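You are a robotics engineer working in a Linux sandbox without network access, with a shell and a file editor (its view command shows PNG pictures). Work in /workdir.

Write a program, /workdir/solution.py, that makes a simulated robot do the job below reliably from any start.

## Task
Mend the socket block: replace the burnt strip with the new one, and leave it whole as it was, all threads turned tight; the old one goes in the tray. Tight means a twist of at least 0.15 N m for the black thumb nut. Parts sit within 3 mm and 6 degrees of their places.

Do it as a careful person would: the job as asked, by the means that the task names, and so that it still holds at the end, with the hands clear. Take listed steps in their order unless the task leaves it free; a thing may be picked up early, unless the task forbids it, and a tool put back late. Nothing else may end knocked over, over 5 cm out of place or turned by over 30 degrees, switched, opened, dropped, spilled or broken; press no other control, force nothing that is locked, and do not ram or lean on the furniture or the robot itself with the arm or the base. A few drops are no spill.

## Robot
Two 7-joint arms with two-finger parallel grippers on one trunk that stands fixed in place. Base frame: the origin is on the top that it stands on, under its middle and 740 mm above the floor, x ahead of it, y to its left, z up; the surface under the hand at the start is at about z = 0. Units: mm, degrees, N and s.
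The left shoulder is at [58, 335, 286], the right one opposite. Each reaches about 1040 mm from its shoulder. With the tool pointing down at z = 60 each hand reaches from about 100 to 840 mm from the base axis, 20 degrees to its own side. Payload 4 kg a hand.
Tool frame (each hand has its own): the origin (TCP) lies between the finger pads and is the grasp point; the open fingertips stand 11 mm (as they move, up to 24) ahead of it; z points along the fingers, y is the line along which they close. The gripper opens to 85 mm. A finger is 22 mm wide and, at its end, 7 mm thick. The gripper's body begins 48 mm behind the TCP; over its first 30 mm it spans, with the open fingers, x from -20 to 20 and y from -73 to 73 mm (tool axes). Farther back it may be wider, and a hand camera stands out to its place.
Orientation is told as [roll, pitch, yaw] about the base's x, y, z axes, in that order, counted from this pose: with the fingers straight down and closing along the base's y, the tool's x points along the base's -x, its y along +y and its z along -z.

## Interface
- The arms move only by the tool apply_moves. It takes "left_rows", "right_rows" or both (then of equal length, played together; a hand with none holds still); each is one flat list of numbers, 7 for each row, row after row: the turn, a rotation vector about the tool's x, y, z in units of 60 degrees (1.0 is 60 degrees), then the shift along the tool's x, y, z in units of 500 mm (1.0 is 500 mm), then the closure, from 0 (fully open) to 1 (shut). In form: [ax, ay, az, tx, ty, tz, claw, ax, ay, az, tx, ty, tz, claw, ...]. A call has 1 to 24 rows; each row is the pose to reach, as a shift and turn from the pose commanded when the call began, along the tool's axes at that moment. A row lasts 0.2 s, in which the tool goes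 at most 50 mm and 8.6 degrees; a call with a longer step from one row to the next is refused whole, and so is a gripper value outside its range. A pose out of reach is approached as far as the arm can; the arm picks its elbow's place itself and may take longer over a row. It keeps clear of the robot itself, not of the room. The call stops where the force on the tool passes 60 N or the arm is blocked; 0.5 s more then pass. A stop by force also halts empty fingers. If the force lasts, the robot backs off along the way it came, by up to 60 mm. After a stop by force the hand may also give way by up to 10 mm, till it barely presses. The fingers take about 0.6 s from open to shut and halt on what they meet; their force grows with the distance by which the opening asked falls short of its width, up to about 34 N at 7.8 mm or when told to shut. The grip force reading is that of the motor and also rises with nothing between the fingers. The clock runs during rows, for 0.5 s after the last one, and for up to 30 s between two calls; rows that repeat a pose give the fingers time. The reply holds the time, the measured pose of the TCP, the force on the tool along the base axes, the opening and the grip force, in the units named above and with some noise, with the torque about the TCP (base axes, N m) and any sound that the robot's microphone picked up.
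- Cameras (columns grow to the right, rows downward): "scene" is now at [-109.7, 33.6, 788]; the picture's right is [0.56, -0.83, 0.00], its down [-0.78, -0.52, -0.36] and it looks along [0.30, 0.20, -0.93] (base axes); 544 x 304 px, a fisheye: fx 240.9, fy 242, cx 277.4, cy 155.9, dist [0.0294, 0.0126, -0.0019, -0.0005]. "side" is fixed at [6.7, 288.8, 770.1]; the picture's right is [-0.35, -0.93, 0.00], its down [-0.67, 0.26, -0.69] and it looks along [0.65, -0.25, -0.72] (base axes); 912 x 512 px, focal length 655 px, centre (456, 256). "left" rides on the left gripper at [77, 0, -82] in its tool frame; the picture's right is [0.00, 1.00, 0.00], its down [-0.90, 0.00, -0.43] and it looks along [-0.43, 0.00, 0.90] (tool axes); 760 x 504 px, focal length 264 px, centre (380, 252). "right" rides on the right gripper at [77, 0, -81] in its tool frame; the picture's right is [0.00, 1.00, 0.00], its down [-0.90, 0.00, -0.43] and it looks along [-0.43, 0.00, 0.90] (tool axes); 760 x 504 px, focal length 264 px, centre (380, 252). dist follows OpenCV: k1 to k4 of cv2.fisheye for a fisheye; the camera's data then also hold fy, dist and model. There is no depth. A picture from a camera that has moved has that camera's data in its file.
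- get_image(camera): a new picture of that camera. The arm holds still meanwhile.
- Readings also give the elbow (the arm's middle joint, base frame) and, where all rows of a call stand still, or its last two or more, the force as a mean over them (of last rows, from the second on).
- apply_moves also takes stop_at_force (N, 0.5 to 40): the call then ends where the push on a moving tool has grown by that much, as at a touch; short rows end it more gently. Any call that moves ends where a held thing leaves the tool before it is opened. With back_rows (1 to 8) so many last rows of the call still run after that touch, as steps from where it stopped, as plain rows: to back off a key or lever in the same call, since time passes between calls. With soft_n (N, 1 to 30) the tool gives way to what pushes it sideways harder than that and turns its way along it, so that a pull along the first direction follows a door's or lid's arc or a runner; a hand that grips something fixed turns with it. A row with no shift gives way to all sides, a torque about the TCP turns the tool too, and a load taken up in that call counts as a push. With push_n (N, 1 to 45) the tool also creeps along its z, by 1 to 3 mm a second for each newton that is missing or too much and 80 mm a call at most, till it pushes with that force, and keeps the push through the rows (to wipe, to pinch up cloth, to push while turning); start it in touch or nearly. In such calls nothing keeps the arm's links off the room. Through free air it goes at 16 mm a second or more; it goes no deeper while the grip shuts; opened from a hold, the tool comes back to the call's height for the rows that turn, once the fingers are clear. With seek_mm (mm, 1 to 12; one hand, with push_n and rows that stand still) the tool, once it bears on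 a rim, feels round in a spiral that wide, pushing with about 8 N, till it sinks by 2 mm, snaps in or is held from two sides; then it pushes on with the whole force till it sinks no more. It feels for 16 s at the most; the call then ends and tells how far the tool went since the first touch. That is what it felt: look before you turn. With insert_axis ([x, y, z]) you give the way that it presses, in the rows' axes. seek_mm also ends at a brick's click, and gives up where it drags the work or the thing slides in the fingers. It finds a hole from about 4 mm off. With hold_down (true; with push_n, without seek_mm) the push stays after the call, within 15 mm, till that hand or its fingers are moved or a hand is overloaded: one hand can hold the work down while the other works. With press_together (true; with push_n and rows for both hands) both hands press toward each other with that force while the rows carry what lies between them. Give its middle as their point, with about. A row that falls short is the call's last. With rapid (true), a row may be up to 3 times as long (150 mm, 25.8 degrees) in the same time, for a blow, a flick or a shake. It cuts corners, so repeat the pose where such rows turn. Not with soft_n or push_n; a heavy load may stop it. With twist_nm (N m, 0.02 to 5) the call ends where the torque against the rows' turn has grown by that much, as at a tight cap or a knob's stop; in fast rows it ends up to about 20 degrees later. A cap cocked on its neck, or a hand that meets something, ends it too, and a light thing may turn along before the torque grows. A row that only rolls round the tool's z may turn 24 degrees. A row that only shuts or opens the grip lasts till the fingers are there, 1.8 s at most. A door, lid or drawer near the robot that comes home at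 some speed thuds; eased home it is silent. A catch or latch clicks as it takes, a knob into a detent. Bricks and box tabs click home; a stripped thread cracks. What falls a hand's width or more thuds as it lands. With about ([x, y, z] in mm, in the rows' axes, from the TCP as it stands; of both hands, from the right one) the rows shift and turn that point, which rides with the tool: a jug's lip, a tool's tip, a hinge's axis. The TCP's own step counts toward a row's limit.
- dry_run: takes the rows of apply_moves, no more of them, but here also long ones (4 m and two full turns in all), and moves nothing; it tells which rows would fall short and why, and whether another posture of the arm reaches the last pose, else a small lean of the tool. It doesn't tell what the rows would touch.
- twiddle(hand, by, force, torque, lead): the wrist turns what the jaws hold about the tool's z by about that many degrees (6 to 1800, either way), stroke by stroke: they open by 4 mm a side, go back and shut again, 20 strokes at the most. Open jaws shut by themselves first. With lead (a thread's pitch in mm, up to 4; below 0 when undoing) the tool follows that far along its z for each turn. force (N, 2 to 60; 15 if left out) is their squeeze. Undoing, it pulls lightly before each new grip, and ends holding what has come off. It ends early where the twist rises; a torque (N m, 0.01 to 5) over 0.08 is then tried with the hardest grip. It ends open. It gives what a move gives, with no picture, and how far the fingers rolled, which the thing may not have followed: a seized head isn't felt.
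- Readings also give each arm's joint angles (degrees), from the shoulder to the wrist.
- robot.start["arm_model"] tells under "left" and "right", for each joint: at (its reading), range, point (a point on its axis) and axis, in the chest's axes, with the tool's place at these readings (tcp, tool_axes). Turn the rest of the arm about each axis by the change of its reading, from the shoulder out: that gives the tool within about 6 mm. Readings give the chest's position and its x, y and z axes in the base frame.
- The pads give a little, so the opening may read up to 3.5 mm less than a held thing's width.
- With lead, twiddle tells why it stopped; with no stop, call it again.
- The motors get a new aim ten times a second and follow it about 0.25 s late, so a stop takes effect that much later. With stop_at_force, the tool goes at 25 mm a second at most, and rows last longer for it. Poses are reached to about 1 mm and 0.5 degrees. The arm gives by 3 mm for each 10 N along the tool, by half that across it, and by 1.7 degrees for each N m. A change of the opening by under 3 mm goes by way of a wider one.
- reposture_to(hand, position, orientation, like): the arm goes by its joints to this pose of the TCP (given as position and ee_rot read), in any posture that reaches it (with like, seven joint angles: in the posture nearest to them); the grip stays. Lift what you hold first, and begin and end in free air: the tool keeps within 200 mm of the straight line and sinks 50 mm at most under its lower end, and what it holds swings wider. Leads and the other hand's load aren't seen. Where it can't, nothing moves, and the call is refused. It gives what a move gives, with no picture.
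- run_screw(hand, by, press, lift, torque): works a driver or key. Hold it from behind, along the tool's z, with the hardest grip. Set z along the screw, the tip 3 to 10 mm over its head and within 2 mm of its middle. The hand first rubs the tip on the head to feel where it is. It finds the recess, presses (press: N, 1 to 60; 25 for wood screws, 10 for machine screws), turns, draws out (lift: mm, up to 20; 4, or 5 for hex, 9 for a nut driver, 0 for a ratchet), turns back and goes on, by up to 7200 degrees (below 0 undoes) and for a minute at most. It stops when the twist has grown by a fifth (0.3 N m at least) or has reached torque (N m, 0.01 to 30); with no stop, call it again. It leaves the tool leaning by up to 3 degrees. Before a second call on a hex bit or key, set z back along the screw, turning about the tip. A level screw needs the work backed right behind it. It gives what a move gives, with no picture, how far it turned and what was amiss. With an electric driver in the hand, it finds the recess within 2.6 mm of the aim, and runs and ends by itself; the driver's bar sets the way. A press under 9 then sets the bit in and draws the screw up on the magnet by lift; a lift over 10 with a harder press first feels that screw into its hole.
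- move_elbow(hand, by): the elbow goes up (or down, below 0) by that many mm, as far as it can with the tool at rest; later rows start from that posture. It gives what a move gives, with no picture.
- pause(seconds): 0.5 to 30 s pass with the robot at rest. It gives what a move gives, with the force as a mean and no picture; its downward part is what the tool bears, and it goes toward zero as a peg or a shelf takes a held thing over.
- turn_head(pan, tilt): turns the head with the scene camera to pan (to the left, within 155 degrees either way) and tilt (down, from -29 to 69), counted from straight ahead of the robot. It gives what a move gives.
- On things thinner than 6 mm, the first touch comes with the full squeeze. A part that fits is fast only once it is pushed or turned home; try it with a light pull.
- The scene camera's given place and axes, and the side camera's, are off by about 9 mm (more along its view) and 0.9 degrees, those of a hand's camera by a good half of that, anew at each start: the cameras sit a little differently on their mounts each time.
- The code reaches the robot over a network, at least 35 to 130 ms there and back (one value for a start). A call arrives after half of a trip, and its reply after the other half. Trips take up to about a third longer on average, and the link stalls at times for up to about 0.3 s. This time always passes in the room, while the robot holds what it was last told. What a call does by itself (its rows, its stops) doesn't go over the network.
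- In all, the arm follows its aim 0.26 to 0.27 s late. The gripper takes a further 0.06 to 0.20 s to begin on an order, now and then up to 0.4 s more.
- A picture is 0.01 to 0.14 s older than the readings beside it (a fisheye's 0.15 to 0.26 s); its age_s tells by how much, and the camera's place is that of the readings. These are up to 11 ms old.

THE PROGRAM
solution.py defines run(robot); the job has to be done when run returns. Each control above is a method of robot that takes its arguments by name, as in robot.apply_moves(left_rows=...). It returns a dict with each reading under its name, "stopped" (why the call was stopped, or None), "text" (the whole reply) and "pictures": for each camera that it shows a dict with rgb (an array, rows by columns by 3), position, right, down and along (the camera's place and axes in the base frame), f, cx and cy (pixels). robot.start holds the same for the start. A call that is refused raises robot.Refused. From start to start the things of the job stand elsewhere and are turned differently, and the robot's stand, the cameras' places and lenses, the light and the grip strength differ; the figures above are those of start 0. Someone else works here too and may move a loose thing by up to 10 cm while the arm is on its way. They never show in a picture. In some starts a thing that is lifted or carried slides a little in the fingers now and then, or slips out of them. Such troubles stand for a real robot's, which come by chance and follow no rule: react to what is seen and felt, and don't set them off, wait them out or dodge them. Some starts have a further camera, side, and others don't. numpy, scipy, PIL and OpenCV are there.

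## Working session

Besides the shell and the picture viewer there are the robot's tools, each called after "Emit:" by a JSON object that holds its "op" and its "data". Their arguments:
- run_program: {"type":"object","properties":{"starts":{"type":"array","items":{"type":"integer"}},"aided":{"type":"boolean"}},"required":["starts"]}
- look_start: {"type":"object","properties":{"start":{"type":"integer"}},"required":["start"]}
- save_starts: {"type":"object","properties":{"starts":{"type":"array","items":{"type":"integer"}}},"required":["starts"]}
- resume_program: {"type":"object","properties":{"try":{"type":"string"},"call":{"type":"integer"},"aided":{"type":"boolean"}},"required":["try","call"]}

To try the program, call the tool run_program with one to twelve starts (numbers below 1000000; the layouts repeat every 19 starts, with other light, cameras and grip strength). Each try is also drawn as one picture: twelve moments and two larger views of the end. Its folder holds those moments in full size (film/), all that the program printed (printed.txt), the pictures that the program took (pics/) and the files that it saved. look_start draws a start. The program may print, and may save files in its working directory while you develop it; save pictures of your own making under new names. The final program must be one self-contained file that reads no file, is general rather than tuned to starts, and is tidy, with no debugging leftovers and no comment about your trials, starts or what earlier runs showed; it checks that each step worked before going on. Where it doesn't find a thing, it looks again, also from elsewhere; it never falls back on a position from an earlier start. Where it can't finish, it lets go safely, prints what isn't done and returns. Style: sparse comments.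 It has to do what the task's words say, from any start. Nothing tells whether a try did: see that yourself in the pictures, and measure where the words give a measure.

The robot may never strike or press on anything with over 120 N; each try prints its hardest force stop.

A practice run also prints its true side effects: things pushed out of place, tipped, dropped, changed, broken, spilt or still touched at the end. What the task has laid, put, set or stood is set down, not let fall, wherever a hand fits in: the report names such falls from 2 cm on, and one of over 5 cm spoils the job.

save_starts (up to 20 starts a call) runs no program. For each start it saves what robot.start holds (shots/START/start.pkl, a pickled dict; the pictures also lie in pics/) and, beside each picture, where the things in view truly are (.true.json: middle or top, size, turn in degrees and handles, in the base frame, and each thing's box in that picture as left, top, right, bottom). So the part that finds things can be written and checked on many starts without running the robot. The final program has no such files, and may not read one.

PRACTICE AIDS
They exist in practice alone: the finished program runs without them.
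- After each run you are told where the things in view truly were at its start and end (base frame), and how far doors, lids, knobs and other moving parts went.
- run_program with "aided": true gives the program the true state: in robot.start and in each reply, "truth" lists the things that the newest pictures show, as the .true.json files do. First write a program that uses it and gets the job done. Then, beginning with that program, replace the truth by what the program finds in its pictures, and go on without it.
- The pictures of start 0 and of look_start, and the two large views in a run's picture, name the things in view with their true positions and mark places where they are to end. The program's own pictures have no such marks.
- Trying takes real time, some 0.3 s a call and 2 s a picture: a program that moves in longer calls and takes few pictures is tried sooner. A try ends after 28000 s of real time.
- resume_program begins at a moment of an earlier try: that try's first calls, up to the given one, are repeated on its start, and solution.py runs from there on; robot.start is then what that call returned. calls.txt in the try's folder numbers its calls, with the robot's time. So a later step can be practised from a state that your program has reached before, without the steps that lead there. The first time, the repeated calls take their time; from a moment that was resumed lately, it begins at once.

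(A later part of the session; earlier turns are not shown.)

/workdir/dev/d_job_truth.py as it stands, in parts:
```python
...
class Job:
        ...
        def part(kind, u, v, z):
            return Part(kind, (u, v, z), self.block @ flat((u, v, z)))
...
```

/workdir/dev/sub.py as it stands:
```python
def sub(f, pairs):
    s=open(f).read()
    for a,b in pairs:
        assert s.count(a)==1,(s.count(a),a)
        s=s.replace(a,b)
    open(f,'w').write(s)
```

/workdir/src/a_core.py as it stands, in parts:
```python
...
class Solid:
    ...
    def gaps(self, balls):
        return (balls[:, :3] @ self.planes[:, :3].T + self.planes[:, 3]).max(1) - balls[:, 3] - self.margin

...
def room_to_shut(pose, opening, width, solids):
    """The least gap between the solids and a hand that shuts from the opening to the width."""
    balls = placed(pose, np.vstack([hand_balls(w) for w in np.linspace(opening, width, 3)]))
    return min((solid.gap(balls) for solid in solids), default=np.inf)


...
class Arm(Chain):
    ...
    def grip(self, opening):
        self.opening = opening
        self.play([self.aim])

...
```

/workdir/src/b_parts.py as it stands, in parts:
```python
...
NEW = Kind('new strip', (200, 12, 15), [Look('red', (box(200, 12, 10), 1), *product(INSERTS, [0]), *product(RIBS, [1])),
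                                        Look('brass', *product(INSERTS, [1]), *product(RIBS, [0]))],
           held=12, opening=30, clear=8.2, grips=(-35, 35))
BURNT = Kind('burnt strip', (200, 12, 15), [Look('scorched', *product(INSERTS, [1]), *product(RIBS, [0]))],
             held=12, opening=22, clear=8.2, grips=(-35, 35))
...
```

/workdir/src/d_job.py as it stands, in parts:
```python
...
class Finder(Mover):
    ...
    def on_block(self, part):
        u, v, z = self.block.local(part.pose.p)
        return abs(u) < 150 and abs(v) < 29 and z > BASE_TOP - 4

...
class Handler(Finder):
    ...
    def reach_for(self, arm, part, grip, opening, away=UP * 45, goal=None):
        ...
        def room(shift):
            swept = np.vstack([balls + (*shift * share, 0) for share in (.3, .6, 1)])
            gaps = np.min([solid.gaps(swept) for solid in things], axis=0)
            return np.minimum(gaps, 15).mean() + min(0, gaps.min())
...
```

```bash
cd /workdir; sed -n 283,540p src/d_job.py
```

```text
            return pose @ Pose(UP * 17, spin(AHEAD * 180))
        return pose

    def search(self, part, near, shots=()):
        """Looks for the part in the given shots, then in new ones, ever farther from the point."""
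        kind, near, others = part.kind, near * (1, 1, 0), self.others(part)
        places = sorted(self.block.at(list(product((-260, 0, 260), (-110, 140), [0]))), key=lambda p: norm(p - near))
        for source in (*shots, near, *places):
            with suppress(Barred):
                shot = source if isinstance(source, Shot) else self.view(source, 300)
                middle = shot.camera.p * (1, 1, 0) + UP * BOARD_TOP
                for lie in part.lies[:2]:
                    for guess in sightings(lie.looks, [shot], middle, 450, lie.step):
                        pose, sure = confirm(lie, [shot], guess, LEVELLED)
                        likely = sure > .55 and abs(pose.p[2] - 20) < 45 and not kind.among(pose, others)
                        if likely and self.study(part, pose):
                            return
                pose = find_tipped(kind, [shot], middle, 260, others, .55)
                if pose and self.study(part, pose):
                    return
        raise Setback(f'the {kind.name} does not show anywhere')

    def confirmed(self, part, shot, within):
        """The part's pose in the shot if it is that near to where it should be; else None."""
        pose, sure = confirm(part.kind, [shot], part.pose)
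        corners = box(*part.kind.size) if part.kind is not NUT else np.zeros((1, 3))
        near = norm(pose.at(corners) - part.pose.at(corners)).max() < within
        return pose if near and sure > (.65 if part.pose.tilt < 1 else .5) else None

    def locate(self, part):
        pose = part.steady and self.confirmed(part, self.look_at(part.kind, part.pose), 5)
        if pose:
            part.pose = pose
        elif not self.study(part, part.pose):
            self.search(part, part.pose.p)


# ---------------------------------------------------------------- taking and putting

class Handler(Finder):
    def __init__(self, robot):
        super().__init__(robot)
        self.carrier = self.held = self.holding = None
        self.tried = []

    def floor(self, points):
        """The height of the one bare, level surface under all these points, or None."""
        inset = board_inset(self.block, points)
        if not self.bare(points).all():
            return None
        return BOARD_TOP if inset.min() > 4 else 0. if inset.max() < -4 else None

    def spot(self, part, spare=24, farthest=715):
        """Where the part is put aside: the nearest bare place that the hand reaches well."""
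        if part.spot:
            return part.spot
        kind = part.kind
        lean = self.plan_strokes(part)[0] if kind is NUT else 0
        taken = self.obstacles(('table', 'board', part))
        taken += [other.solid(other.spot) for other in self.parts if other.spot and other is not part]
        length, width = kind.size[0] + spare, max(kind.size[1] + spare, kind.opening + 30)
        room = np.array([(x, y, 8, 4) for x in np.linspace(-length / 2, length / 2, int(length // 10) + 1)
                         for y in np.linspace(-width / 2, width / 2, int(width // 10) + 1)])
        side = np.sign(self.block.local(self.worker.shoulder)[1])

        def cost(place):
            return norm(place - part.home.p[:2]) + 150 * (place[1] * side < 80)
        for u, v in sorted(product(range(-300, 301, 10), range(-300, 301, 10)), key=cost):
            spot = self.block @ flat((u, v, 0))
            z = self.floor(spot.at(room[:, :3]))
            if z is None:
                continue
            spot = spot.moved(UP * z)
            reach = norm(self.worker.wrist(pinch(spot.p, self.usual_heading(kind, spot.p), lean, 20, kind.held)))
            if 290 < reach < farthest and all(solid.gap(placed(spot, room)) > 0 for solid in taken):
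                part.spot = spot
                return spot
        raise Setback(f'there is no room to put down the {kind.name}')

    def parked(self, part):
        return norm(part.pose.p - self.spot(part).p) < 12 and part.pose.tilt < 6

    def usual_heading(self, kind, point):
        return self.worker.azimuth(point) if kind is NUT else self.block.heading

    def tool_for(self, kind, held, target, heading=None):
        """The tool pose that brings the held part to the target, by the symmetry nearest to the heading."""
        pose = target @ held.inverse()
        turn = wrap((self.usual_heading(kind, target.p) if heading is None else heading) - facing(pose))
        return pose.turned(turn - wrap(turn, kind.period), target.p)

    def choose_grip(self, part, pose, target, leans=(0, 12), slack=0.):
        kind, arm = part.kind, self.worker
        seated = norm(pose.p - self.block.at(part.home.p)) < 8
        solids = [] if seated else self.obstacles((part,))
        usual = self.usual_heading(kind, pose.p)
        headings = [usual + off for off in (0, -30, 30, -60, 60, 90)] if kind is NUT else \
            sorted((pose.heading, pose.heading + 180), key=lambda h: abs(wrap(h - usual)))
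        for lean, heading in product(leans, headings):
            for point in sorted(pose.at(np.outer(kind.grips, AHEAD)), key=lambda p: norm(p - arm.shoulder)):
                grip = pinch(point, heading, lean, kind.clear, kind.held)
                there = self.tool_for(kind, grip.inverse() @ pose, target)
                outward = arm.wrist(grip) / norm(arm.wrist(grip)) * slack
                if (abs(wrap(heading - arm.azimuth(point))) < 125
                        and room_to_shut(grip, kind.opening, kind.held, solids) > 0
                        and all(arm.solve(end.moved(UP * up)) is not None
                                for end in (grip.moved(outward), there) for up in (0, 45))):
                    return grip, point
        return None

    def reach_for(self, arm, part, grip, opening, away=UP * 45, goal=None):
        arm.opening = opening
        self.travel(arm, grip.moved(away), goal)
        arm.settle(grip.moved(away * .4), 1.)
        if not self.confirmed(part, self.eyes.shoot(arm), 5 if arm is self.worker else 15):
            part.steady = False
            raise Setback(f'the {part.kind.name} is no longer where it was')
        self.descend(arm, part, grip)

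    def descend(self, arm, part, grip):
        if not arm.go(arm.corrected(grip), 5, stop_at_force=8):
            if norm(arm.pose.p - grip.p) > 1:
                arm.go(arm.corrected(grip))
        elif norm(arm.pose.p - grip.p) > 2.5:
            part.steady = False
            raise Setback('the fingers met something on their way down')

    def close_on(self, arm, part, point, spare=4):
        arm.grip(0.)
        part.steady = False
        if not part.kind.fills(arm.width, spare):
            raise Setback(f'the fingers did not close on the {part.kind.name}')
        self.note_hold(arm, part, point)

    def note_hold(self, arm, part, point):
        """The pads square the part up and centre it."""
        across = arm.pose.R[:, 1]
        pose = part.kind.squared(part.pose, across, point)
        pose = pose.moved(across * (across @ (arm.pose.p - pose.p)))
        self.carrier, self.load, self.held = arm, part, arm.pose.inverse() @ pose

    def take(self, part, target, leans=(0, 12)):
        choice = (part.kind.long or part.pose.tilt < 1) and self.choose_grip(part, part.pose, target, leans)
        if not choice:
            self.rescue(part)
            raise Setback(f'the {part.kind.name} lay awkwardly')
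        self.reach_for(self.worker, part, choice[0], part.kind.opening)
        self.close_on(self.worker, part, choice[1])

    def untried(self, grip):
        return not any(norm(grip.p - old.p) < 15 and norm(rotvec(grip.R.T @ old.R)) < 12 for old in self.tried)

    def awkward_grips(self, part):
        """Pinches that fit round the part however it lies: their cost, pose, lean and opening."""
        kind, arm, pose = part.kind, self.worker, part.pose
        solids, things = self.obstacles((part,)), self.obstacles((part, 'table', 'board'))
        body, lowest = pose.at(kind.balls[:, :3]), 3 if kind.size[1] < 20 else kind.clear
        for turn, skew, lean, along in product(range(0, 360, max(kind.sides, 30)), (0,) if kind.long else (0, -18, 18),
                                               (0, 20, -20, 40, 68), (0, -.28, .28)):
            across = pose.turned(skew).R @ spin(UP * turn)[:, 1]
            heading, opening = bearing(across) - 90, np.ptp(body @ across) + 22
            astray = abs(wrap(heading - arm.azimuth(pose.p)))
            point = flat(kind.foot(pose), heading).at(AHEAD * along * kind.size[0])
            for clear in np.arange(lowest, 40, 3) if astray < 125 and abs(across[2]) < .5 else ():
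                grip = pinch(point, heading, lean, clear, kind.held)
                if room_to_shut(grip, opening, kind.held, solids) > 0:
                    x, _, z = grip.local(body).T
                    bite = np.mean((np.abs(x) < 12) & (z < tip_ahead(kind.held) + 1))
                    if bite * kind.size[0] > 7 and self.untried(grip) and arm.reaches(grip.moved(UP * 45)):
                        room = min(5, room_to_shut(grip, opening, kind.held, things))
                        cost = abs(lean) / 4 + 20 * abs(along) + 40 * abs(across[2]) + 2 * abs(skew) + astray / 20
                        yield cost - room - 20 * bite, grip, lean, opening
                    break

    def plan_rescue(self, part):
        """A pinch, and the tool pose that stands the part on its spot as nearly upright as the hand can lean."""
        kind, arm, solids, options = part.kind, self.worker, self.obstacles((part,)), []
        spot = self.spot(part)
        for cost, grip, lean, opening in self.awkward_grips(part):
            upright = lean - 30 - wrap(angle_about(-grip.R[:, 1], part.pose.R[:, 2], UP) - 30)
            options += [(cost + (last - upright) ** 2 / 60 + abs(last) / 20, grip, last, opening)
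                        for last in {np.clip(upright, -most, 66) for most in range(28, 61, 4)} | {lean}]
        for _, grip, last, opening in sorted(options, key=lambda option: option[0]):
            arm.opening = opening
            held = grip.inverse() @ kind.squared(part.pose, grip.R[:, 1], kind.foot(part.pose))
            q = self.posture(arm, grip, solids, -2)
            rise = q is not None and arm.trace(q, between(grip, grip.moved(UP * 45), 15))
            ends = [Pose(spot.p, tool(spot.heading + turn, last)) for turn in range(0, 360, max(kind.sides, 30))]
            ends = [end.moved(spot.p - kind.foot(end @ held)) for end in ends if rise]
            for end in sorted(ends, key=lambda end: abs(wrap(facing(end) - facing(grip)))
                              + 2 * abs(wrap((end @ held).heading - spot.heading, kind.period))):
                if (all(solid.gap(placed(end, hand_balls(opening))) > -4 * (solid.margin == 0) for solid in solids)
                        and self.lowest_way(arm, q, grip, end, placed(held, kind.balls), solids, 10)):
                    return grip, rise[-1], opening, end
        return None

    def drag(self, part):
        """Draws a part that no pinch fits round toward the most room, with the shut fingers on top of it."""
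        arm, kind, things = self.worker, part.kind, self.obstacles(('table', 'board', part))
        balls = placed(part.pose, kind.balls)

        def room(shift):
            swept = np.vstack([balls + (*shift * share, 0) for share in (.3, .6, 1)])
            gaps = np.min([solid.gaps(swept) for solid in things], axis=0)
            return np.minimum(gaps, 15).mean() + min(0, gaps.min())
        shifts = [35 * part.pose.turned(turn).R[:, 0] * (1, 1, 0) for turn in range(0, 360, 15)]
        points = part.pose.at([(u, 0, kind.size[2] / 2) for u in ((-35, 35) if kind.long else (0,))])
        tops = [pinch(np.r_[point[:2], balls[:, 2].max() + 4], self.block.heading, 0, 0, 0) for point in points]
        tops = [top for top in tops if arm.solve(top) is not None and room_to_shut(top, 0, 0, things) > -4]
        self.tried.clear()
        if not tops:
            raise Setback(f'the hand can not get at the {kind.name}')
        top = max(tops, key=lambda top: min(5, room_to_shut(top, 0, 0, things)))
        arm.opening, part.steady = 0., False
        self.travel(arm, top.moved(UP * 45))
        arm.settle(top.moved(UP * 16), 1.)
        if arm.go(arm.corrected(top.moved(-UP * 8)), 2, stop_at_force=2) and arm.pose.p[2] < top.p[2] + 6:
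            arm.push(between(arm.aim, arm.aim.moved(max(shifts, key=room)), 4), 4)
            arm.aim = arm.pose
        self.back_off(arm)

    def rescue(self, part):
        """Puts a part that lies hemmed in or tipped over on a bare spot."""
        arm, usual, part.spot = self.worker, part.spot, None
        for spare, farthest in ((70 if part.pose.tilt > 60 else 24, 620), (24, 715)):
            with suppress(Setback):
                self.spot(part, spare, farthest)
        part.spot = part.spot or usual
        plan = self.plan_rescue(part)
        if plan is None:
            return self.drag(part)
        grip, above, opening, end = plan
        self.tried.append(grip)
        self.reach_for(arm, part, grip, opening, goal=above)
        self.close_on(arm, part, part.kind.foot(part.pose), opening - part.kind.held - 6)
        self.set_down(arm, end)
        self.tried.clear()

    def lowest_way(self, arm, q, start, end, load, solids, jump=12):
        """The corners of the way that keeps the part in hand lowest, stepping over what lies between; or None."""
        bottoms = np.array([placed(pose, load)[:, 2].min() - 4 for pose in (start, end)])
        a, b = start.moved(-UP * bottoms[0]), end.moved(-UP * bottoms[1])
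        aside = self.block.R[:, 1] * (self.block.R[:, 1] @ (b.p - a.p))
        balls = np.vstack([load, hand_balls(arm.opening or arm.width)]) + (0, 0, 0, 5)
        routes = []
        for stops in ([a, b], [a, a.moved(aside), b], [a, b.moved(-aside), b]):
            level = [a, *through(stops, 4, 2)]
            swept = np.array([placed(pose, balls) for pose in level])
            needed = np.max([solid.rise(swept) for solid in solids], axis=0)
            needed[[0, -1]] = np.maximum(needed[[0, -1]], bottoms + 6)
            needed = np.ceil(maximum_filter1d(needed, 3) / 9) * 9
            heights = np.minimum(np.maximum.accumulate(needed), np.maximum.accumulate(needed[::-1])[::-1])
            steps = np.diff(heights, prepend=0, append=0) != 0
            way = [pose.moved(UP * height) for pose, height, bend in zip(level, heights, steps[1:] | steps[:-1])
                   if bend or norm(pose.p - stops[1].p) < .01]
            if heights.max() < 100:
                routes += [((heights + more).sum(), [pose.moved(UP * more) for pose in way]) for more in (0, 12, 30)]
        for _, way in sorted(routes, key=lambda route: route[0]):
```

```bash
cd /workdir; sed -n 540,756p src/d_job.py
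```

```text
        for _, way in sorted(routes, key=lambda route: route[0]):
            rise, across = between(start, way[0], 15), through(way, 12, 4)
            postures = all(map(arm.reaches, way)) and arm.trace(q, rise + across + between(way[-1], end, 15))
            if (postures and np.abs(np.diff(postures, axis=0)).max() < jump
                    and self.passes(arm, postures[len(rise):len(rise) + len(across)], solids, load, 3)):
                return way
        return None

    def carry(self, arm, end):
        """Lifts the held part and carries it low, to above where the tool pose puts it."""
        way = self.lowest_way(arm, arm.q, arm.pose, end, placed(self.held, self.load.kind.balls), self.obstacles())
        if way is None:
            raise Setback(f'there is no way to carry the {self.load.kind.name}')
        if not self.comes_free(arm):
            self.let_go(arm)
            raise Setback('a part does not come free')
        for corner in (arm.corrected(way[0]), *way[1:]):
            arm.go(corner, 25 if abs(corner.p[2] - arm.aim.p[2]) < 2 else 10)
            self.still_held(arm)

    def comes_free(self, arm):
        """Lifts the grip a little, or more while the block is held down; if that stays a pull, it goes back."""
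        start = arm.aim
        for _ in range(1 if self.holding is None else 3):
            arm.shift(UP * 5, 2, rest=3)
            if arm.force[2] > -1.8:
                return True
        arm.go(start, 2)
        return False

    def still_held(self, arm):
        if not self.load.kind.fills(arm.width, 16):
            raise Setback(f'the {self.load.kind.name} slipped out of the fingers')

    def check_hold(self, arm):
        """Looks whether the part has slid in the fingers, and takes note of it."""
        kind, shots, pose = self.load.kind, [self.eyes.shoot(arm)], arm.pose @ self.held
        fits = [fit(kind.marks, shots, pose.moved(-UP * down), TILTED if kind.long else SUNK) for down in (0, 7)]
        sure, seen = max(((agreement(kind.marks[0], shots, seen)[0], seen) for seen in fits), key=lambda pair: pair[0])
        slide = pose.inverse() @ seen
        if sure < .6 or norm(slide.p) > 12 or slide.tilt > 10:
            raise Setback(f'the {kind.name} does not sit well in the fingers')
        if norm(slide.p[::2]) > (3.5 if kind is NEW else 2) or slide.tilt > (2.5 if kind is NEW else 1.5):
            self.held = self.held @ Pose(slide.p * (1, 0, 1), spin(rotvec(slide.R) * ACROSS))

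    def let_go(self, arm):
        part, self.load = self.load, None
        part.pose = arm.pose @ self.held
        arm.grip(22. if part.kind is NEW and self.on_block(part) else max(part.kind.opening, arm.width + 10))
        self.back_off(arm)

    def touch_down(self, arm, end, beyond, force):
        """Lowers the tool till it touches, slowly at the last; gives its height above the end pose."""
        if arm.pose.p[2] < end.p[2] + 14 or not arm.go(arm.corrected(end.moved(UP * 10)), 5, stop_at_force=force):
            arm.go(arm.corrected(end.moved(-UP * beyond)), 2, stop_at_force=force)
        self.still_held(arm)
        return arm.pose.p[2] - end.p[2]

    def set_down(self, arm, end):
        part = self.load
        self.carry(arm, end)
        if not -8 < self.touch_down(arm, end, 10, 3) < 12:
            self.solids[f'doubt {len(self.solids)}'], part.spot = part.solid(end @ self.held), None
            raise Setback(f'the {part.kind.name} did not come down on a bare place')
        self.let_go(arm)

    def park(self, part):
        self.set_down(self.worker, self.tool_for(part.kind, self.held, self.spot(part)))
        part.pose = flat((*part.pose.p[:2], part.spot.p[2]), part.pose.heading)
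        part.steady = True

    def put_in(self, end, mouth, force):
        """Brings the held part over its place, which it meets at the height of the mouth, and feels it in."""
        arm, kind, target, snaps = self.worker, self.load.kind, end @ self.held, self.rig.snaps
        self.carry(arm, end)
        if kind is not NUT:
            self.check_hold(arm)
        end = target @ self.held.inverse()
        above = end.moved(UP * (mouth + 2.5))
        if arm.pose.p[2] > above.p[2] + 4:
            arm.settle(Pose((*end.p[:2], arm.pose.p[2]), end.R), .8)
            if arm.go(arm.corrected(above), 4, stop_at_force=force) and arm.pose.p[2] > above.p[2] + 4:
                raise Setback(f'the {kind.name} met something above its place')
        arm.settle(above, .5, 4)
        arm.go(arm.corrected(end.moved(-UP * 5)), 2, stop_at_force=force)
        feels = [dict(force=3, circle=circle) for circle in (1.5, 2.5, 2.5, 3.5)] if kind.long else \
            [dict(force=force), dict(force=10, seek_mm=3), dict(force=10, seek_mm=5)]
        height, slack = arm.pose.p[2], 1.
        while height > end.p[2] + slack and not (kind is OUTLET and self.rig.snaps > snaps):
            self.still_held(arm)
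            if not feels:
                raise Setback(f'the {kind.name} does not go into its place')
            height, slack = arm.press(**feels.pop(0)), 2.
        self.still_held(arm)

    def hold_pose(self, u, heading, lean):
        z, width = (STUD_TOP - 11, 6) if u in STUDS else (OUTLET_TOP, 0)
        point = self.block.at((u + (0 if u in STUDS else -2), 0, z))
        return pinch(point, self.block.heading + heading, lean, 0, width, 180)

    def plan_hold(self, u, outlet):
        """The helper's pose and posture on the block that leave the worker the most room."""
        worker, helper = self.worker, self.helper
        grip = pinch(outlet.pose.p, self.block.heading, 0, OUTLET.clear, OUTLET.held)
        there = self.tool_for(OUTLET, grip.inverse() @ outlet.pose, self.spot(outlet))
        postures = [worker.solve(pose) for pose in (grip, grip.moved(UP * 45), there.moved(UP * 45), there)]
        balls = np.vstack([worker.balls(q, OUTLET.opening) for q in postures if q is not None])
        solids = [self.solids['table'], self.solids['leaflet'], self.tray.solid()]
        options = []
        for heading, lean, swivel in product((-20, -10, 0, 10, 20), (30, 38), (-30, -15, 0, 15, 30)):
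            pose = self.hold_pose(u, heading, lean)
            q = helper.solve(pose, swivel)
            if q is not None and helper.solve(pose.moved(UP * 30), swivel) is not None:
                own = helper.balls(q, 20)
                room = min(apart(own[:25], balls), 60) + min(apart(own, balls), 30)
                if min(solid.gap(own) for solid in solids) > 10 and self.wall.gap(own) > 0:
                    options.append((room - .05 * abs(swivel) - .05 * abs(heading), heading, lean, swivel))
        if not options:
            raise Stuck('the other hand can not hold the block down')
        _, heading, lean, swivel = max(options)
        return self.hold_pose(u, heading, lean), swivel

    def hold_block(self, u, outlet):
        """The helper holds the block down, on an outlet or by a stud."""
        arm = self.helper
        pose, swivel = self.plan_hold(u, outlet)
        arm.grip(20. if u in STUDS else 0.)
        above = pose.moved(UP * 30)
        self.travel(arm, above, arm.solve(above, swivel))
        arm.settle(pose.moved(UP * 14), 1.)
        self.holding = u
        if u in STUDS:
            arm.go(arm.corrected(pose), 4, stop_at_force=5)
            arm.grip(0.)
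            if not 2 < arm.width < 10:
                raise Setback('the other hand missed the stud')
        elif not arm.go(arm.corrected(pose.moved(-UP * 5)), 3, stop_at_force=3):
            raise Setback('the other hand did not find the block')
        arm.push([arm.aim] * 4, 12, hold_down=True)
        arm.aim = arm.pose

    def release_block(self):
        if self.holding is not None:
            if self.holding in STUDS:
                self.helper.grip(20.)
            self.holding = None
            self.helper.shift(UP * 30 - self.helper.aim.R[:, 2] * 10, 15)

    def recover(self):
        """Frees both hands: what is held goes to its spot if it can, else straight down."""
        part, arm = self.load, self.carrier
        if part and arm is self.worker:
            with suppress(Setback):
                self.still_held(arm)
                self.park(part)
        if self.load:
            with suppress(Setback):
                self.still_held(arm)
                arm.shift(-UP * 100, 3, stop_at_force=3)
            self.let_go(arm)
            part.pose = flat((*part.pose.p[:2], min(part.pose.p[2], BOARD_TOP + 30 * self.on_block(part))),
                             part.pose.heading)
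        self.release_block()
        for arm in self.rig.arms:
            if arm.pose.p[2] < 100:
                arm.grip(min(85, max(arm.opening, arm.width + 10)))
                self.back_off(arm)
        if self.block:
            self.rest(self.helper)


# ---------------------------------------------------------------- the job

class Job(Handler):
    def far_grips(self, strip):
        """Leaning pinches of the strip, the plainest first; a skew one swings it round as the fingers shut."""
        solids, things = self.obstacles((self.new,)), self.obstacles(('table', 'board', self.new))
        kind, options = self.new.kind, []
        for arm, along, way, skew, lean in product(self.rig.arms, range(-84, 85, 12), (0, 180), range(-50, 51, 10),
                                                   (0, 20, 35, 45, 53, 60, 66)):
            point, heading = strip.at(AHEAD * along), strip.heading + way + skew
            astray = abs(wrap(heading - arm.azimuth(point)))
            if astray < 70 and abs(along) + 18 / np.cos(np.radians(skew)) + abs(skew) / 8 < 104:
                stretch = max(0, norm(arm.wrist(pinch(point, heading, lean, 3, kind.held))) - 700)
                cost = abs(skew) + .7 * lean + .2 * abs(along) + .3 * astray + .7 * stretch + 35 * (arm is self.helper)
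                options.append((cost, arm, point, heading, lean, skew))
        for _, arm, point, heading, lean, skew in sorted(options, key=lambda option: option[0]):
            for clear, spare in ((3, 22), (7, 22), (3, 8)):
                opening = min(80, kind.held + spare + 40 * np.tan(np.radians(abs(skew))))
                grip = pinch(point, heading, lean, clear, kind.held)
                if arm.reaches(grip) and room_to_shut(grip, opening, kind.held, solids) > 0:
                    swept = np.vstack([placed(strip.turned(angle, point), kind.balls + (0, 0, 0, -2))
                                       for angle in np.linspace(0, skew, 6)[1:]])
                    if all(solid.gap(swept) > 0 for solid in things if skew):
                        yield arm, grip, point, opening, strip.turned(skew, point)
                    break

    def stages(self):
        """Places on the board for the strip; those from which it can be fitted cost least."""
        solids, home = self.obstacles(('table', 'board', self.new)), self.block @ self.new.home
        away, stages = norm(self.new.pose.p - self.worker.shoulder), []
        for u, v, heading in product(range(-120, 321, 40), range(-170, 61, 20), range(-90, 90, 15)):
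            pose = self.block @ flat((u, v, BOARD_TOP), heading)
            balls = placed(pose, NEW.balls)
            if board_inset(self.block, balls[:, :3]).min() < 10 or min(solid.gap(balls) for solid in solids) < 18:
                continue
            distance = norm(pose.p - self.worker.shoulder)
            if self.choose_grip(self.new, pose, home, (0,), 12):
                stages.append((.3 * abs(heading), pose))
            elif self.choose_grip(self.new, pose, home, slack=12):
                stages.append((50 + .3 * abs(heading), pose))
            elif distance < away - 60:
                stages.append((distance, pose))
        return stages

    def perches(self):
        """Poses on the parked cover from which the fallen strip tips toward its foot, the lower finger being free."""
```

```bash
cd /workdir; cat dev/sub.py; cat dev/allfake.sh; cat dev/mk.sh; cat dev/x_strip.py; sed -n 1,200p src/a_core.py
```

```text
def sub(f, pairs):
    s=open(f).read()
    for a,b in pairs:
        assert s.count(a)==1,(s.count(a),a)
        s=s.replace(a,b)
    open(f,'w').write(s)
cd /workdir
(python3 dev/fake.py 0 1 2 3 4 5 6 7 8 9 > /tmp/f1.txt 2>&1 & python3 dev/fake.py 10 11 12 13 14 15 16 17 18 > /tmp/f2.txt 2>&1; wait); cat /tmp/f1.txt /tmp/f2.txt | sed -E 's/np.float64//g; s/([0-9]\.[0-9])[0-9]+/\1/g; s/  */ /g' | cut -c1-150 | uniq | grep -v "^ fetch" | paste -sd" " | sed "s/ \([0-9]* -----\)/\n\1/g" | sed "s/The socket block is mended and the burnt strip is in the tray./ok/"
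# mk.sh RUN STATE_INDEX script.py
cd /workdir; python3 -c "
import pickle;S=pickle.load(open('runs/$1/states.pkl','rb'))[$2];open('/tmp/x.py','w').write('STATE = '+repr(S)+'\n'+open('dev/x_state.py').read()+open('$3').read());print('call',S['n'])"; bash dev/build.sh dev /tmp/x.py
def run(robot):
    job = restored(robot); part = job.new
    for v, z, turn in DROPS:
        try:
            job.check_block(); job.locate(part); drop(job, part, 0, v, z, turn); job.let_go(job.worker); part.pose = flat(part.pose.p * (1, 1, 0) + UP * 10, part.pose.heading)
        except Setback as e:
            print('cannot drop', e); job.recover(); continue
        job.recover(); job.view(part.pose.p, 240, job.block.heading)
        print('DROPPED', v, z, tell(job, truth_near(job, part)), 'pic', len(DEV['log']) - 1)
        try: job.attempt(job.fit, part, 5, 5, tries=6)
        except Stuck: print('   STUCK', tell(job, truth_near(job, part))); return
        print('   fitted', tell(job, truth_near(job, part)))
DROPS = [(36, 46, 0), (-24, 46, -2), (30, 46, 4), (-30, 46, -6)]
"""Mends the socket block: swaps its burnt strip for the new one and closes it up again.

Lengths are in mm, angles in degrees. A part's frame has its origin under its middle and x along it.
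"""
from contextlib import suppress
from itertools import product

import cv2
import numpy as np
from scipy.ndimage import maximum_filter1d
from scipy.optimize import least_squares
from scipy.spatial import ConvexHull, QhullError
from scipy.spatial.transform import Rotation
from scipy.special import expit

AHEAD, ACROSS, UP = np.eye(3)
LEVEL = np.diag([-1., 1., -1.])


class Setback(Exception):
    """A step did not work, but may be tried again."""


class Barred(Setback):
    """The arm has no way to a place, and has not set out."""


class Stuck(Exception):
    """The job cannot go on."""


MISHAPS = Setback, QhullError, ValueError, cv2.error


# ---------------------------------------------------------------- geometry

def spin(vector):
    return Rotation.from_rotvec(vector, degrees=True).as_matrix()


def rotvec(R):
    return Rotation.from_matrix(R).as_rotvec(degrees=True)


def norm(vector):
    return np.linalg.norm(vector, axis=-1)


def wrap(angle, period=360):
    return (angle + period / 2) % period - period / 2


def bearing(vector):
    return np.degrees(np.arctan2(vector[1], vector[0]))


def angle_about(axis, a, b):
    return np.degrees(np.arctan2(np.cross(a, b) @ axis, a @ b - (a @ axis) * (b @ axis)))


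class Pose:
    def __init__(self, p, R=np.eye(3)):
        self.p, self.R = np.array(p, float), R

    def __matmul__(self, other):
        return Pose(self.at(other.p), self.R @ other.R)

    def at(self, points):
        return np.asarray(points, float) @ self.R.T + self.p

    def local(self, points):
        return (np.asarray(points, float) - self.p) @ self.R

    def inverse(self):
        return Pose(-self.p @ self.R, self.R.T)

    def moved(self, shift):
        return Pose(self.p + shift, self.R)

    def turned(self, angle, about=None):
        about, R = self.p if about is None else about, spin(UP * angle)
        return Pose(about + R @ (self.p - about), R @ self.R)

    @property
    def heading(self):
        return bearing(self.R[:, 1]) - 90

    @property
    def tilt(self):
        return np.degrees(np.arccos(np.clip(self.R[2, 2], -1, 1)))


def flat(point, heading=0.):
    return Pose(point, spin(UP * heading))


def tool(heading, lean=0., roll=0.):
    """Fingers down and leaning out toward the heading; without roll the camera is on top."""
    return spin(UP * heading) @ spin(-ACROSS * lean) @ np.diag([1., -1., -1.]) @ spin(UP * roll)


def facing(pose):
    """The heading of a tool pose."""
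    return bearing(pose.R[:, 1]) + 90


def between(a, b, step=40., angle=8.):
    turn = rotvec(b.R @ a.R.T)
    n = max(1, int(np.ceil(max(norm(b.p - a.p) / step, norm(turn) / angle))))
    return [Pose(a.p + (b.p - a.p) * k / n, spin(turn * k / n) @ a.R) for k in range(1, n + 1)]


def through(stops, step, angle):
    return [pose for leg in zip(stops, stops[1:]) for pose in between(*leg, step, angle)]


def box(length, width, top, bottom=0.):
    return np.array(list(product((-length / 2, length / 2), (-width / 2, width / 2), (bottom, top))))


def rounded(length, width, radius, top, bottom=0., steps=3):
    """The corners of a box whose upright edges are rounded."""
    arc = np.radians(np.linspace(0, 90, steps))
    quarter = np.c_[length / 2 - radius * (1 - np.cos(arc)), width / 2 - radius * (1 - np.sin(arc))]
    return np.array([(x * a, y * b, z) for x, y in quarter for a in (-1, 1) for b in (-1, 1) for z in (bottom, top)])


class Solid:
    """A convex obstacle. Moving things are lists of balls: x, y, z, radius."""

    def __init__(self, corners, margin=1.5):
        self.planes, self.margin = ConvexHull(corners).equations, margin

    def gaps(self, balls):
        return (balls[:, :3] @ self.planes[:, :3].T + self.planes[:, 3]).max(1) - balls[:, 3] - self.margin

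    def gap(self, balls):
        return self.gaps(balls).min()

    def rise(self, balls):
        """How far each list of balls has to be raised to pass over."""
        up = self.planes[:, 2]
        inside = balls[..., 3:] + self.margin - balls[..., :3] @ self.planes[:, :3].T - self.planes[:, 3]
        over = (inside[..., up > 1e-6] / up[up > 1e-6]).min(-1)
        return (over * (inside - over[..., None] * up > -1e-6).all(-1)).max(-1)


def placed(pose, balls):
    return np.hstack([pose.at(balls[:, :3]), balls[:, 3:]])


def apart(a, b):
    return (norm(a[:, None, :3] - b[None, :, :3]) - a[:, None, 3] - b[None, :, 3]).min()


# ---------------------------------------------------------------- the arms

def tip_ahead(width):
    return np.interp(width, (30, 46, 58, 85), (24, 22, 19.6, 11))


def hand_balls(width):
    tip, half = tip_ahead(width), width / 2
    balls = [(0, 0, -100, 40), (0, 0, -140, 46), (77, 0, -95, 28)]
    for side in (-1, 1):
        balls += [(x, side * (half + 3.5), tip - back, 4) for x in (-7, 0, 7) for back in (4, 12, 20, 28, 36)]
        balls += [(x, side * (half + 10), tip - 50, 11) for x in (-5, 5)]
        balls += [(0, side * (half / 2 + 27), -45, 17), (0, side * (46 + half / 4), -65, 20),
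                  (0, side * 35, -90, 26), (55, side * 25, -150, 26)]
    return np.array(balls, float)


def room_to_shut(pose, opening, width, solids):
    """The least gap between the solids and a hand that shuts from the opening to the width."""
    balls = placed(pose, np.vstack([hand_balls(w) for w in np.linspace(opening, width, 3)]))
    return min((solid.gap(balls) for solid in solids), default=np.inf)


def pinch(point, heading, lean, clear, width, roll=0.):
    """The tool pose whose fingertips close over the point and keep that far above it."""
    R = tool(heading, lean, roll)
    rise = clear + 11 * np.sin(np.radians(lean)) + 4 * np.cos(np.radians(lean))
    return Pose(point + UP * rise - R[:, 2] * (tip_ahead(width) - 4), R)


class Chain:
    """The kinematics of one arm."""

    def __init__(self, start, side):
        model = start['arm_model'][side]
        chest = Pose(start['chest position'], np.array(start['chest axes']).T)
        self.at, self.range = np.array(model['at']), np.array(model['range'])
        self.points = chest.at(model['point'])
        self.axes = np.array(model['axis']) @ chest.R.T
        self.axes /= norm(self.axes)[:, None]
        self.tcp = chest @ Pose(model['tcp'], Rotation.from_matrix(np.array(model['tool_axes']).T).as_matrix())
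        self.shoulder = self.points[1]
        self.upper, self.fore, self.hand = norm(np.diff([*self.points[[1, 3, 5]], self.tcp.p], axis=0))

    def forward(self, q):
```

```bash
cd /workdir; sed -n 200,400p src/a_core.py; cat src/b_parts.py
```

```text
    def forward(self, q):
        turns = spin(self.axes * (q - self.at)[:, None])
        R, shift = np.eye(3), np.zeros(3)
        joints, axes = np.empty((7, 3)), np.empty((7, 3))
        for i in range(7):
            joints[i], axes[i] = R @ self.points[i] + shift, R @ self.axes[i]
            R = R @ turns[i]
            shift = joints[i] - R @ self.points[i]
        return Pose(shift, R) @ self.tcp, joints, axes

    def leeway(self, q):
        """How much more than needed the joints keep off their stops, and the elbow off being straight."""
        return min(q[3] - 10, (q - self.range[:, 0]).min() - 4, (self.range[:, 1] - q).min() - 4)

    def wrist(self, pose):
        return pose.p - pose.R[:, 2] * self.hand - self.shoulder

    def reaches(self, pose):
        return 262 < norm(self.wrist(pose)) < self.upper + self.fore - 4

    def at_ease(self, pose):
        """Whether the arm reaches the pose without folding up tight or pointing the hand back at itself."""
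        return self.reaches(pose) and norm(self.wrist(pose)) > 350 and pose.R[:, 2] @ (pose.p - self.shoulder) > 50

    def azimuth(self, point):
        return bearing(point - self.shoulder)

    def solve(self, pose, swivel=0.):
        """Joint angles for the pose with the third joint at the swivel, or None."""
        if not self.reaches(pose):
            return None
        wrist, a, b = self.wrist(pose), self.upper, self.fore
        d = norm(wrist)
        q = np.zeros(7)
        q[:4] = (bearing(wrist) * self.axes[0, 2],
                 np.degrees(np.arccos(wrist[2] / d) - np.arccos((a * a + d * d - b * b) / (2 * a * d))),
                 swivel, np.degrees(np.arccos((d * d - a * a - b * b) / (2 * a * b))))
        for _ in range(12):
            straight, joints, axes = self.forward(q)
            miss = wrist + self.shoulder - joints[5]
            if norm(miss) < .5:
                break
            slope = np.cross(axes[:2], joints[5] - joints[:2]).T
            slope = np.c_[slope, np.cross(axes[3], joints[5] - joints[3])]
            q[[0, 1, 3]] += np.degrees(np.linalg.lstsq(slope, miss, rcond=None)[0]).clip(-20, 20)
        else:
            return None
        found = []
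        hinge = np.cross(straight.R[:, 2], pose.R[:, 2]) + 1e-9 * axes[5]
        for sign in (1, -1):
            bent = q.copy()
            bent[4] = angle_about(axes[4], axes[5], sign * hinge)
            bent[5] = sign * angle_about(hinge / norm(hinge), straight.R[:, 2], pose.R[:, 2])
            unrolled, _, last = self.forward(bent)
            bent[6] = angle_about(last[6], unrolled.R[:, 0], pose.R[:, 0])
            if self.leeway(bent) > 0:
                found.append(bent)
        return min(found, key=lambda q: abs(q[4]), default=None)

    def trace(self, q, way):
        """The postures that the arm takes along these rows, or None where it can't follow them."""
        postures, least = [], min(0, self.leeway(q) - .5)
        for pose in way:
            before = q
            for _ in range(15):
                now, joints, axes = self.forward(q)
                miss = np.r_[(pose.p - now.p) / 1000, np.radians(rotvec(pose.R @ now.R.T))]
                if np.abs(miss).max() < 2e-4:
                    break
                J = np.vstack([np.cross(axes, now.p - joints).T / 1000, axes.T])
                step = np.degrees(J.T @ np.linalg.solve(J @ J.T + 1e-6 * np.eye(6), miss))
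                q = q + step * min(1, 10 / np.abs(step).max())
            else:
                return None
            if self.leeway(q) < least or np.abs(q - before).max() > 35:
                return None
            postures.append(q)
        return postures

    def balls(self, q, width):
        pose, joints, _ = self.forward(q)
        links = [np.linspace((*joints[0], 50), (*joints[1], 56), 3),
                 np.linspace((*joints[1], 56), (*joints[3], 60), 10),
                 np.linspace((*joints[3], 60), (*joints[5], 54), 8),
                 np.linspace((*joints[5], 58), (*pose.at([0, 0, -175]), 46), 4)]
        return np.vstack([*links, placed(pose, hand_balls(width))])


class Arm(Chain):
    def __init__(self, rig, side):
        super().__init__(rig.robot.start, side)
        self.rig, self.side = rig, side
        self.read(rig.robot.start)
        self.aim = self.pose
        self.opening = 0. if self.squeeze > 10 else min(self.width, 85.)

    def read(self, reply):
        def value(name):
            return reply[f'{self.side}_{name}']
        R = Rotation.from_euler('xyz', value('ee_rot'), degrees=True).as_matrix() @ LEVEL
        self.pose, self.q = Pose(value('position'), R), np.array(value('joint angles'))
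        self.width, self.squeeze = value('gripper_width'), value('finger_force')
        self.force = np.array(reply.get(f'{self.side}_mean force', value('wrist_force')))
        self.torque = np.array(value('wrist_torque'))

    def play(self, way, **options):
        """Runs the poses as rows. True if the touch or twist that was asked for ended them."""
        for first in range(0, len(way), 24):
            rows = []
            for pose in way[first:first + 24]:
                step = self.aim.inverse() @ pose
                rows += [*rotvec(step.R) / 60, *step.p / 500, 1 - self.opening / 85]
            stopped = self.rig.call('apply_moves', **{f'{self.side}_rows': [float(v) for v in rows]}, **options)
            if stopped and "row's line" in stopped:
                self.aim = min(between(self.aim, pose, .1, .1), key=lambda step: norm(step.p - self.pose.p))
            else:
                self.aim = self.pose if stopped else pose
            if stopped and (not options or any(word in stopped for word in ('limit', 'blocked', 'left the tool'))):
                raise Setback(stopped.split(';')[0])
            if stopped:
                return True
            short = norm(self.pose.p - pose.p) > 15 or norm(rotvec(self.pose.R.T @ pose.R)) > 5
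            if short and 'push_n' not in options:
                self.aim = self.pose
                raise Setback(f'the {self.side} arm fell short')
        return False

    def go(self, pose, step=40., rest=0, **options):
        return self.play(between(self.aim, pose, step) + [pose] * rest, **options)

    def shift(self, by, step=40., rest=0, **options):
        return self.go(self.aim.moved(by), step, rest, **options)

    def corrected(self, pose):
        """The aim that brings the tool to this pose if the arm keeps its present offset."""
        return Pose(pose.p + (self.aim.p - self.pose.p).clip(-6, 6), self.aim.R @ self.pose.R.T @ pose.R)

    def settle(self, pose, within=.6, step=20.):
        self.go(self.corrected(pose) if norm(pose.p - self.pose.p) < 25 else pose, step)
        for _ in range(4):
            miss = pose.p - self.pose.p
            if norm(miss * (1, 1, .4)) < within:
                break
            self.go(Pose(self.aim.p + .7 * miss.clip(-6, 6), self.corrected(pose).R))

    def push(self, way, force, **options):
        self.play(way, push_n=force, insert_axis=(-UP @ self.aim.R).tolist(), **options)

    def press(self, force, circle=0., **options):
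        """Pushes down, feeling round in a circle if one is given, and eases off; gives the height that it reached."""
        way = [self.aim.moved(circle * min(1, k / 8) * spin(UP * 45 * k)[0]).turned(.8 * np.sin(1.26 * k))
               for k in range(1, 16)] if circle else [self.aim] * 2
        self.push(way + [self.aim], force, **options)
        height = self.pose.p[2]
        for _ in range(6):
            if norm(self.force) < 3:
                break
            self.shift(.35 * self.force, rest=2)
        self.aim = self.pose
        return height

    def grip(self, opening):
        self.opening = opening
        self.play([self.aim])

    def swing(self, q):
        pose = self.forward(q)[0]
        orientation = Rotation.from_matrix(pose.R @ LEVEL).as_euler('xyz', degrees=True)
        stopped = self.rig.call('reposture_to', hand=self.side, position=pose.p.tolist(),
                                orientation=orientation.tolist(), like=q.tolist())
        self.aim = pose
        if stopped or norm(self.pose.p - pose.p) > 15:
            self.aim = self.pose
            raise Setback(stopped or f'the {self.side} arm fell short')


class Rig:
    def __init__(self, robot):
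        self.robot, self.snaps = robot, 0
        self.arms = [Arm(self, side) for side in ('left', 'right')]

    def ask(self, name, **arguments):
        try:
            reply = getattr(self.robot, name)(**arguments)
        except self.robot.Refused as refusal:
            raise Setback(f'{name} was refused: {refusal}')
        # An outlet snaps as it goes home and pops as it comes loose.
        heard = str(reply.get('heard'))
        self.snaps += heard.count('snap') - heard.count('pop')
        return reply

    def call(self, name, **arguments):
        reply = self.ask(name, **arguments)
        for arm in self.arms:
            arm.read(reply)
        return reply['stopped']

    def other(self, arm):
        return self.arms[arm is self.arms[0]]


# ---------------------------------------------------------------- the things

class Look:
    """What shows of a thing in one colour: convex pieces, each added to (1) or cut from (0) those before."""

    def __init__(self, colour, *pieces):
        self.colour, self.pieces = colour, pieces
        self.corners = np.vstack([corners for corners, _ in pieces])

    def repeated(self, shifts):
        return Look(self.colour, *[(corners + shift, solid) for shift in shifts for corners, solid in self.pieces])

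    def placed(self, pose):
        return Look(self.colour, *[(pose.at(corners), solid) for corners, solid in self.pieces])


class Kind:
    """A sort of thing: its size, sharp marks and rougher outline, how the fingers take it, and how it may tip over."""

    def __init__(self, name, size, marks, outline=(), held=0, opening=0, clear=0, grips=(0,), period=180, tipped=(),
                 walls=()):
        self.name, self.size, self.period, self.walls = name, size, period, walls or [box(*size)]
        self.marks, self.looks, self.tipped = marks, [*marks, *outline], tipped
        self.held, self.opening, self.clear, self.grips = held, opening, clear, grips
        length, width, height = size
        self.long = length > 100
        self.step, self.sides = (2., period) if self.long else (1.5, min(period, 90))
        along, across = (np.linspace(4 - d / 2, d / 2 - 4, int(d // 14) + 2) for d in (length, width))
        self.balls = np.array([(x, y, z, 4) for x in along for y in across for z in (4, height - 4)])
        if period < 90:
            self.balls[:, :2] /= np.maximum(1, norm(self.balls[:, :2]) / along[-1])[:, None]

    def foot(self, pose):
        """The point under the thing's middle that is as low as its lowest."""
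        return np.r_[pose.at(UP * self.size[2] / 2)[:2], placed(pose, self.balls)[:, 2].min() - 4]

    def among(self, pose, others):
        return any(norm((self.foot(pose) - self.foot(other))[:2]) < .6 * self.size[1] for other in others)

    def upright(self, pose):
        return pose if self.long else flat(self.foot(pose), pose.heading)

    def squared(self, pose, across, point):
        """The pose that pads closing along this axis turn the thing to."""
        side = max((pose.R @ spin(UP * turn)[:, 1] for turn in range(0, 360, self.sides)), key=across.dot)
        axis = np.cross(side, across) + 1e-9
        R = spin(axis / norm(axis) * angle_about(axis / norm(axis), side, across))
        return Pose(point + R @ (pose.p - point), R @ pose.R)

    def showing(self, pose):
        return min([(0 * UP, self.marks), *self.tipped], key=lambda lie: abs(norm(lie[0]) - pose.tilt))[1]

    def fills(self, width, spare=4):
        return -4 < width - self.held < spare


# Places in the block's frame, whose origin is on the table.
OUTLETS, STUDS, CHANNEL = (70, 0, -70), (131, -131), 14
BOARD_TOP, BASE_TOP, OUTLET_FOOT, COVER_TOP, OUTLET_TOP, STUD_TOP = 10, 18, 34, 42, 52, 54
BOARD = np.array([(-410, -200), (410, 80)])
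FIXTURES = {'base': ((300, 56, 37), 0, 0), 'plug': ((38, 26, 28), -88, 60), 'prongs': ((20, 16, 22), -61, 60),
            'cord': ((90, 7, 17), -152, 60), 'cord bend': ((20, 60, 17), -189, 30), 'cord end': ((40, 7, 20), -170, 0),
            **{f'stud {u}': ((18, 18, STUD_TOP), u, 0) for u in STUDS},
            **{f'cleat {u}': ((32, 76, 16), u, 0) for u in (-144, 144)}}
TRAY_FLOOR = 4
PITCH, THREAD = 1., 6.
TIGHT, FIRM = .22, .33

PINS = Look('pin', *[(piece + ACROSS * side * v, 1) for side in (-1, 1)
                     for piece, v in ((rounded(4.4, 4.4, 2.2, 18, 18), 9.4), (box(7.8, 1.8, 18, 18), 6.2))])
FACE = Look('white', (rounded(42, 38, 4, 18, 18), 1))
FLANK = Look('grey', (rounded(50, 46, 2, 4), 1), (rounded(42, 38, 4, 18), 1))
PLATE = Look('white', (rounded(50, 46, 2, 0), 1), (box(14, 8, 0), 0))
SLOT = Look('pin', (box(14, 8, 0), 1))
CROWN = Look('slate', (rounded(24.6, 24.6, 12.3, 15, 15, 5), 1), (rounded(6.4, 6.4, 3.2, 15, 15, 4), 0))
KNOB = Look('black', (rounded(24.6, 24.6, 12.3, 15, 3, 5), 1), (rounded(16, 16, 8, 3, 0, 4), 1))
SHELL = Look('orange', (rounded(300, 58, 3, 24), 1), *[(box(42.5, 38.5, 24, 24) + AHEAD * u, 0) for u in OUTLETS])
INSERTS = [box(39, 8, 10.5, 10.5) + AHEAD * u for u in OUTLETS]
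RIBS = [box(length, 12, 15, 10) + AHEAD * u for u, length in ((-95, 10), (-35, 30), (35, 30), (95, 10))]
SEATS = [(u, 0, OUTLET_FOOT) for u in OUTLETS]

NUT = Kind('thumb nut', (26, 26, 15), [CROWN], [KNOB], held=25, opening=40, clear=2, period=15,
           tipped=[(AHEAD * 25, [KNOB, CROWN]), (AHEAD * 90, [KNOB])])
COVER = Kind('cover', (300, 58, 24), [SHELL], held=58, opening=78, clear=9)
OUTLET = Kind('outlet', (50, 46, 18), [PINS], [FACE], held=38, opening=56, clear=8.5,
              tipped=[(AHEAD * 30, [PINS, FACE]), (ACROSS * 30, [PINS, FACE]), (AHEAD * 180, [SLOT, PLATE]),
                      (AHEAD * 106, [FLANK]), (ACROSS * 106, [FLANK])])
NEW = Kind('new strip', (200, 12, 15), [Look('red', (box(200, 12, 10), 1), *product(INSERTS, [0]), *product(RIBS, [1])),
                                        Look('brass', *product(INSERTS, [1]), *product(RIBS, [0]))],
           held=12, opening=30, clear=8.2, grips=(-35, 35))
BURNT = Kind('burnt strip', (200, 12, 15), [Look('scorched', *product(INSERTS, [1]), *product(RIBS, [0]))],
             held=12, opening=22, clear=8.2, grips=(-35, 35))
# A strip that has rolled over is a plain bar. The listed turns tip the new one back toward its foot.
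BAR = Look('red', (box(200, 12, 10), 1), *product(RIBS, [1]))
ROLLED = {Kind(NEW.name, size, [BAR.placed(Pose(shift, spin(AHEAD * roll)))], held=size[1], opening=32, clear=3,
               grips=NEW.grips): turns
          for roll, size, shift, turns in ((90, (200, 15, 12), (0, 7.5, 6), [-62]),
                                           (-90, (200, 15, 12), (0, -7.5, 6), [62]),
                                           (180, NEW.size, (0, 0, 15), [-55, 55]))}
SCRAP = Kind(BURNT.name, (200, 13.5, 13.5), [Look('charred', (box(200, 13.5, 13.5), 1))],
             held=13.5, opening=28, clear=5, grips=BURNT.grips)
TRAY = Kind('tray', (240, 85, 22), [Look('grey', (np.vstack([rounded(240, 85, 9, 22, 22), box(228, 74, 0)]), 1))],
            walls=[box(240, 85, TRAY_FLOOR - 2), *[box(240, 8, 22) + ACROSS * v for v in (-38.5, 38.5)],
                   *[box(8, 85, 22) + AHEAD * u for u in (-116, 116)]])
BASE = Kind('base of the block', (300, 58, BASE_TOP), [Look('grey', (box(300, 58, BASE_TOP, BOARD_TOP), 1))])
BLOCK = Kind('socket block', (300, 58, OUTLET_TOP), [PINS.repeated(SEATS)], [FACE.repeated(SEATS)])
LEAFLET = Look('paper', (np.array([(x, y, z) for x in (-210., 210.) for y, z in ((96, 0), (-96, 0), (-39, 265))]), 1))


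class Part:
    """A thing with its place in the block's frame, its pose as last known and a spot to put it down on."""

    def __init__(self, kind, home, fallen=()):
        self.kind, self.lies, self.home = kind, [kind, *fallen], flat(home)
        self.pose = self.spot = None
        self.steady = False

    def solid(self, pose=None):
        return Solid((pose or self.pose).at(box(*self.kind.size)))


def board_inset(block, points):
    """How far inside the repair board's edge the points lie."""
    local = block.local(points)[..., :2]
    return np.minimum(local - BOARD[0], BOARD[1] - local).min(-1)
```

```bash
cd /workdir; cp -r src src_045; python3 - <<'E'
import sys; sys.path.insert(0,'dev')
from sub import sub
sub('src/d_job.py',[
("""    def take(self, part, target, leans=(0, 12)):
""","""    def opening_for(self, part):
        \"\"\"Beside the channel the fingers have less room.\"\"\"
        return BURNT.opening if part.kind is NEW and self.on_block(part) else part.kind.opening

    def take(self, part, target, leans=(0, 12)):
"""),
("self.reach_for(self.worker, part, choice[0], part.kind.opening)","self.reach_for(self.worker, part, choice[0], self.opening_for(part))"),
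("arm.grip(22. if part.kind is NEW and self.on_block(part) else max(part.kind.opening, arm.width + 10))",
 "arm.grip(max(self.opening_for(part), arm.width + 10))"),
("""            return np.minimum(gaps, 15).mean() + min(0, gaps.min())
""","""            return np.minimum(gaps, 15).mean() + min(0, gaps.min()) + self.chance.random()
"""),
("top = max(tops, key=lambda top: min(5, room_to_shut(top, 0, 0, things)))",
 "top = max(tops, key=lambda top: min(5, room_to_shut(top, 0, 0, things)) + 4 * self.chance.random())"),
])
E
grep -h "take\|grip\|let_go" runs/030_start133/trace.txt | head -5; ls runs | tail -8; head -c 1500 runs/045_start100/trace.txt
```

```text
038_start100
039_start100
040_start100
041_start100
042_start100
043_start100
044_start100
045_start100
1 669.1 r share_work<restored  p[393.6, -287.1, 476.8] w19.9 g0 f[0.28, 0.15, -0.13] tq[0.0, 0.0, 0.01]  
   aim right 393.60 -287.10 476.80 393.60 -287.10 476.80 393.60 -287.10 476.80 393.60 -287.10 476.80 1.00
2 669.9 r travel<rest<share_work  p[388.7, -288.4, 482.6] w19.9 g0 f[0.2, -0.1, -0.4] tq[-0.01, -0.01, 0.02]  
   aim right 393.60 -287.10 476.80 393.60 -287.10 476.80 388.87 -288.22 482.82 388.70 -288.40 482.60 1.00
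## 670   block [657.1  70.1  -0.1] -0.02
3 672.9 l travel<view<check_block  p[637.3, 68.4, 158.1] w85.5 g0 f[0.1, 0.1, 0.5] tq[0.03, 0.01, -0.01]  
   aim left 352.00 -70.90 167.80 352.00 -71.00 167.80 636.72 70.06 155.21 637.30 68.40 158.10 8.00
5 picture 0 ['view', 'check_block']
   confirm base of the block ['find', 'check_block'] ways[0, 1, 5] moved [ 0.  -0.2  0. ] sure 0.95
## 674   block [657.2  69.9  -0.1] -0.09
6 676.4 l travel<view<look_at  p[729.0, -42.3, 163.4] w85.5 g0 f[-0.7, 1.1, -0.3] tq[-0.01, -0.02, -0.01]  
   aim left 636.72 70.06 155.21 636.90 67.60 158.00 727.97 -41.98 162.21 729.00 -42.30 163.40 4.00
8 picture 1 ['view', 'look_at', 'locate']
   confirm new strip ['confirmed', 'locate'] ways[0, 1, 5] moved [ 1.  -0.3  0. ] sure 0.97
## 677   located new strip [  92.3 -111.7   10. ] 1.00 tilt 0.0 err [ 1.3  0.  -0.6] yaw -0.1 truetilt 0
9 679.3 l travel<reach_for<take  p[709.2, -42.4, 88.8] w30.6 g0 f[-1.4, -0.5, -1.0] tq[0.02, 0.01, 0.03]  
   aim left 727.97 -41.98 162.21 729.00 -42.30 163.40 710.19 -42.57 88.89 709.20 -42.40 88.80 grep: runs/030_start133/trace.txt: No such file or directory
```

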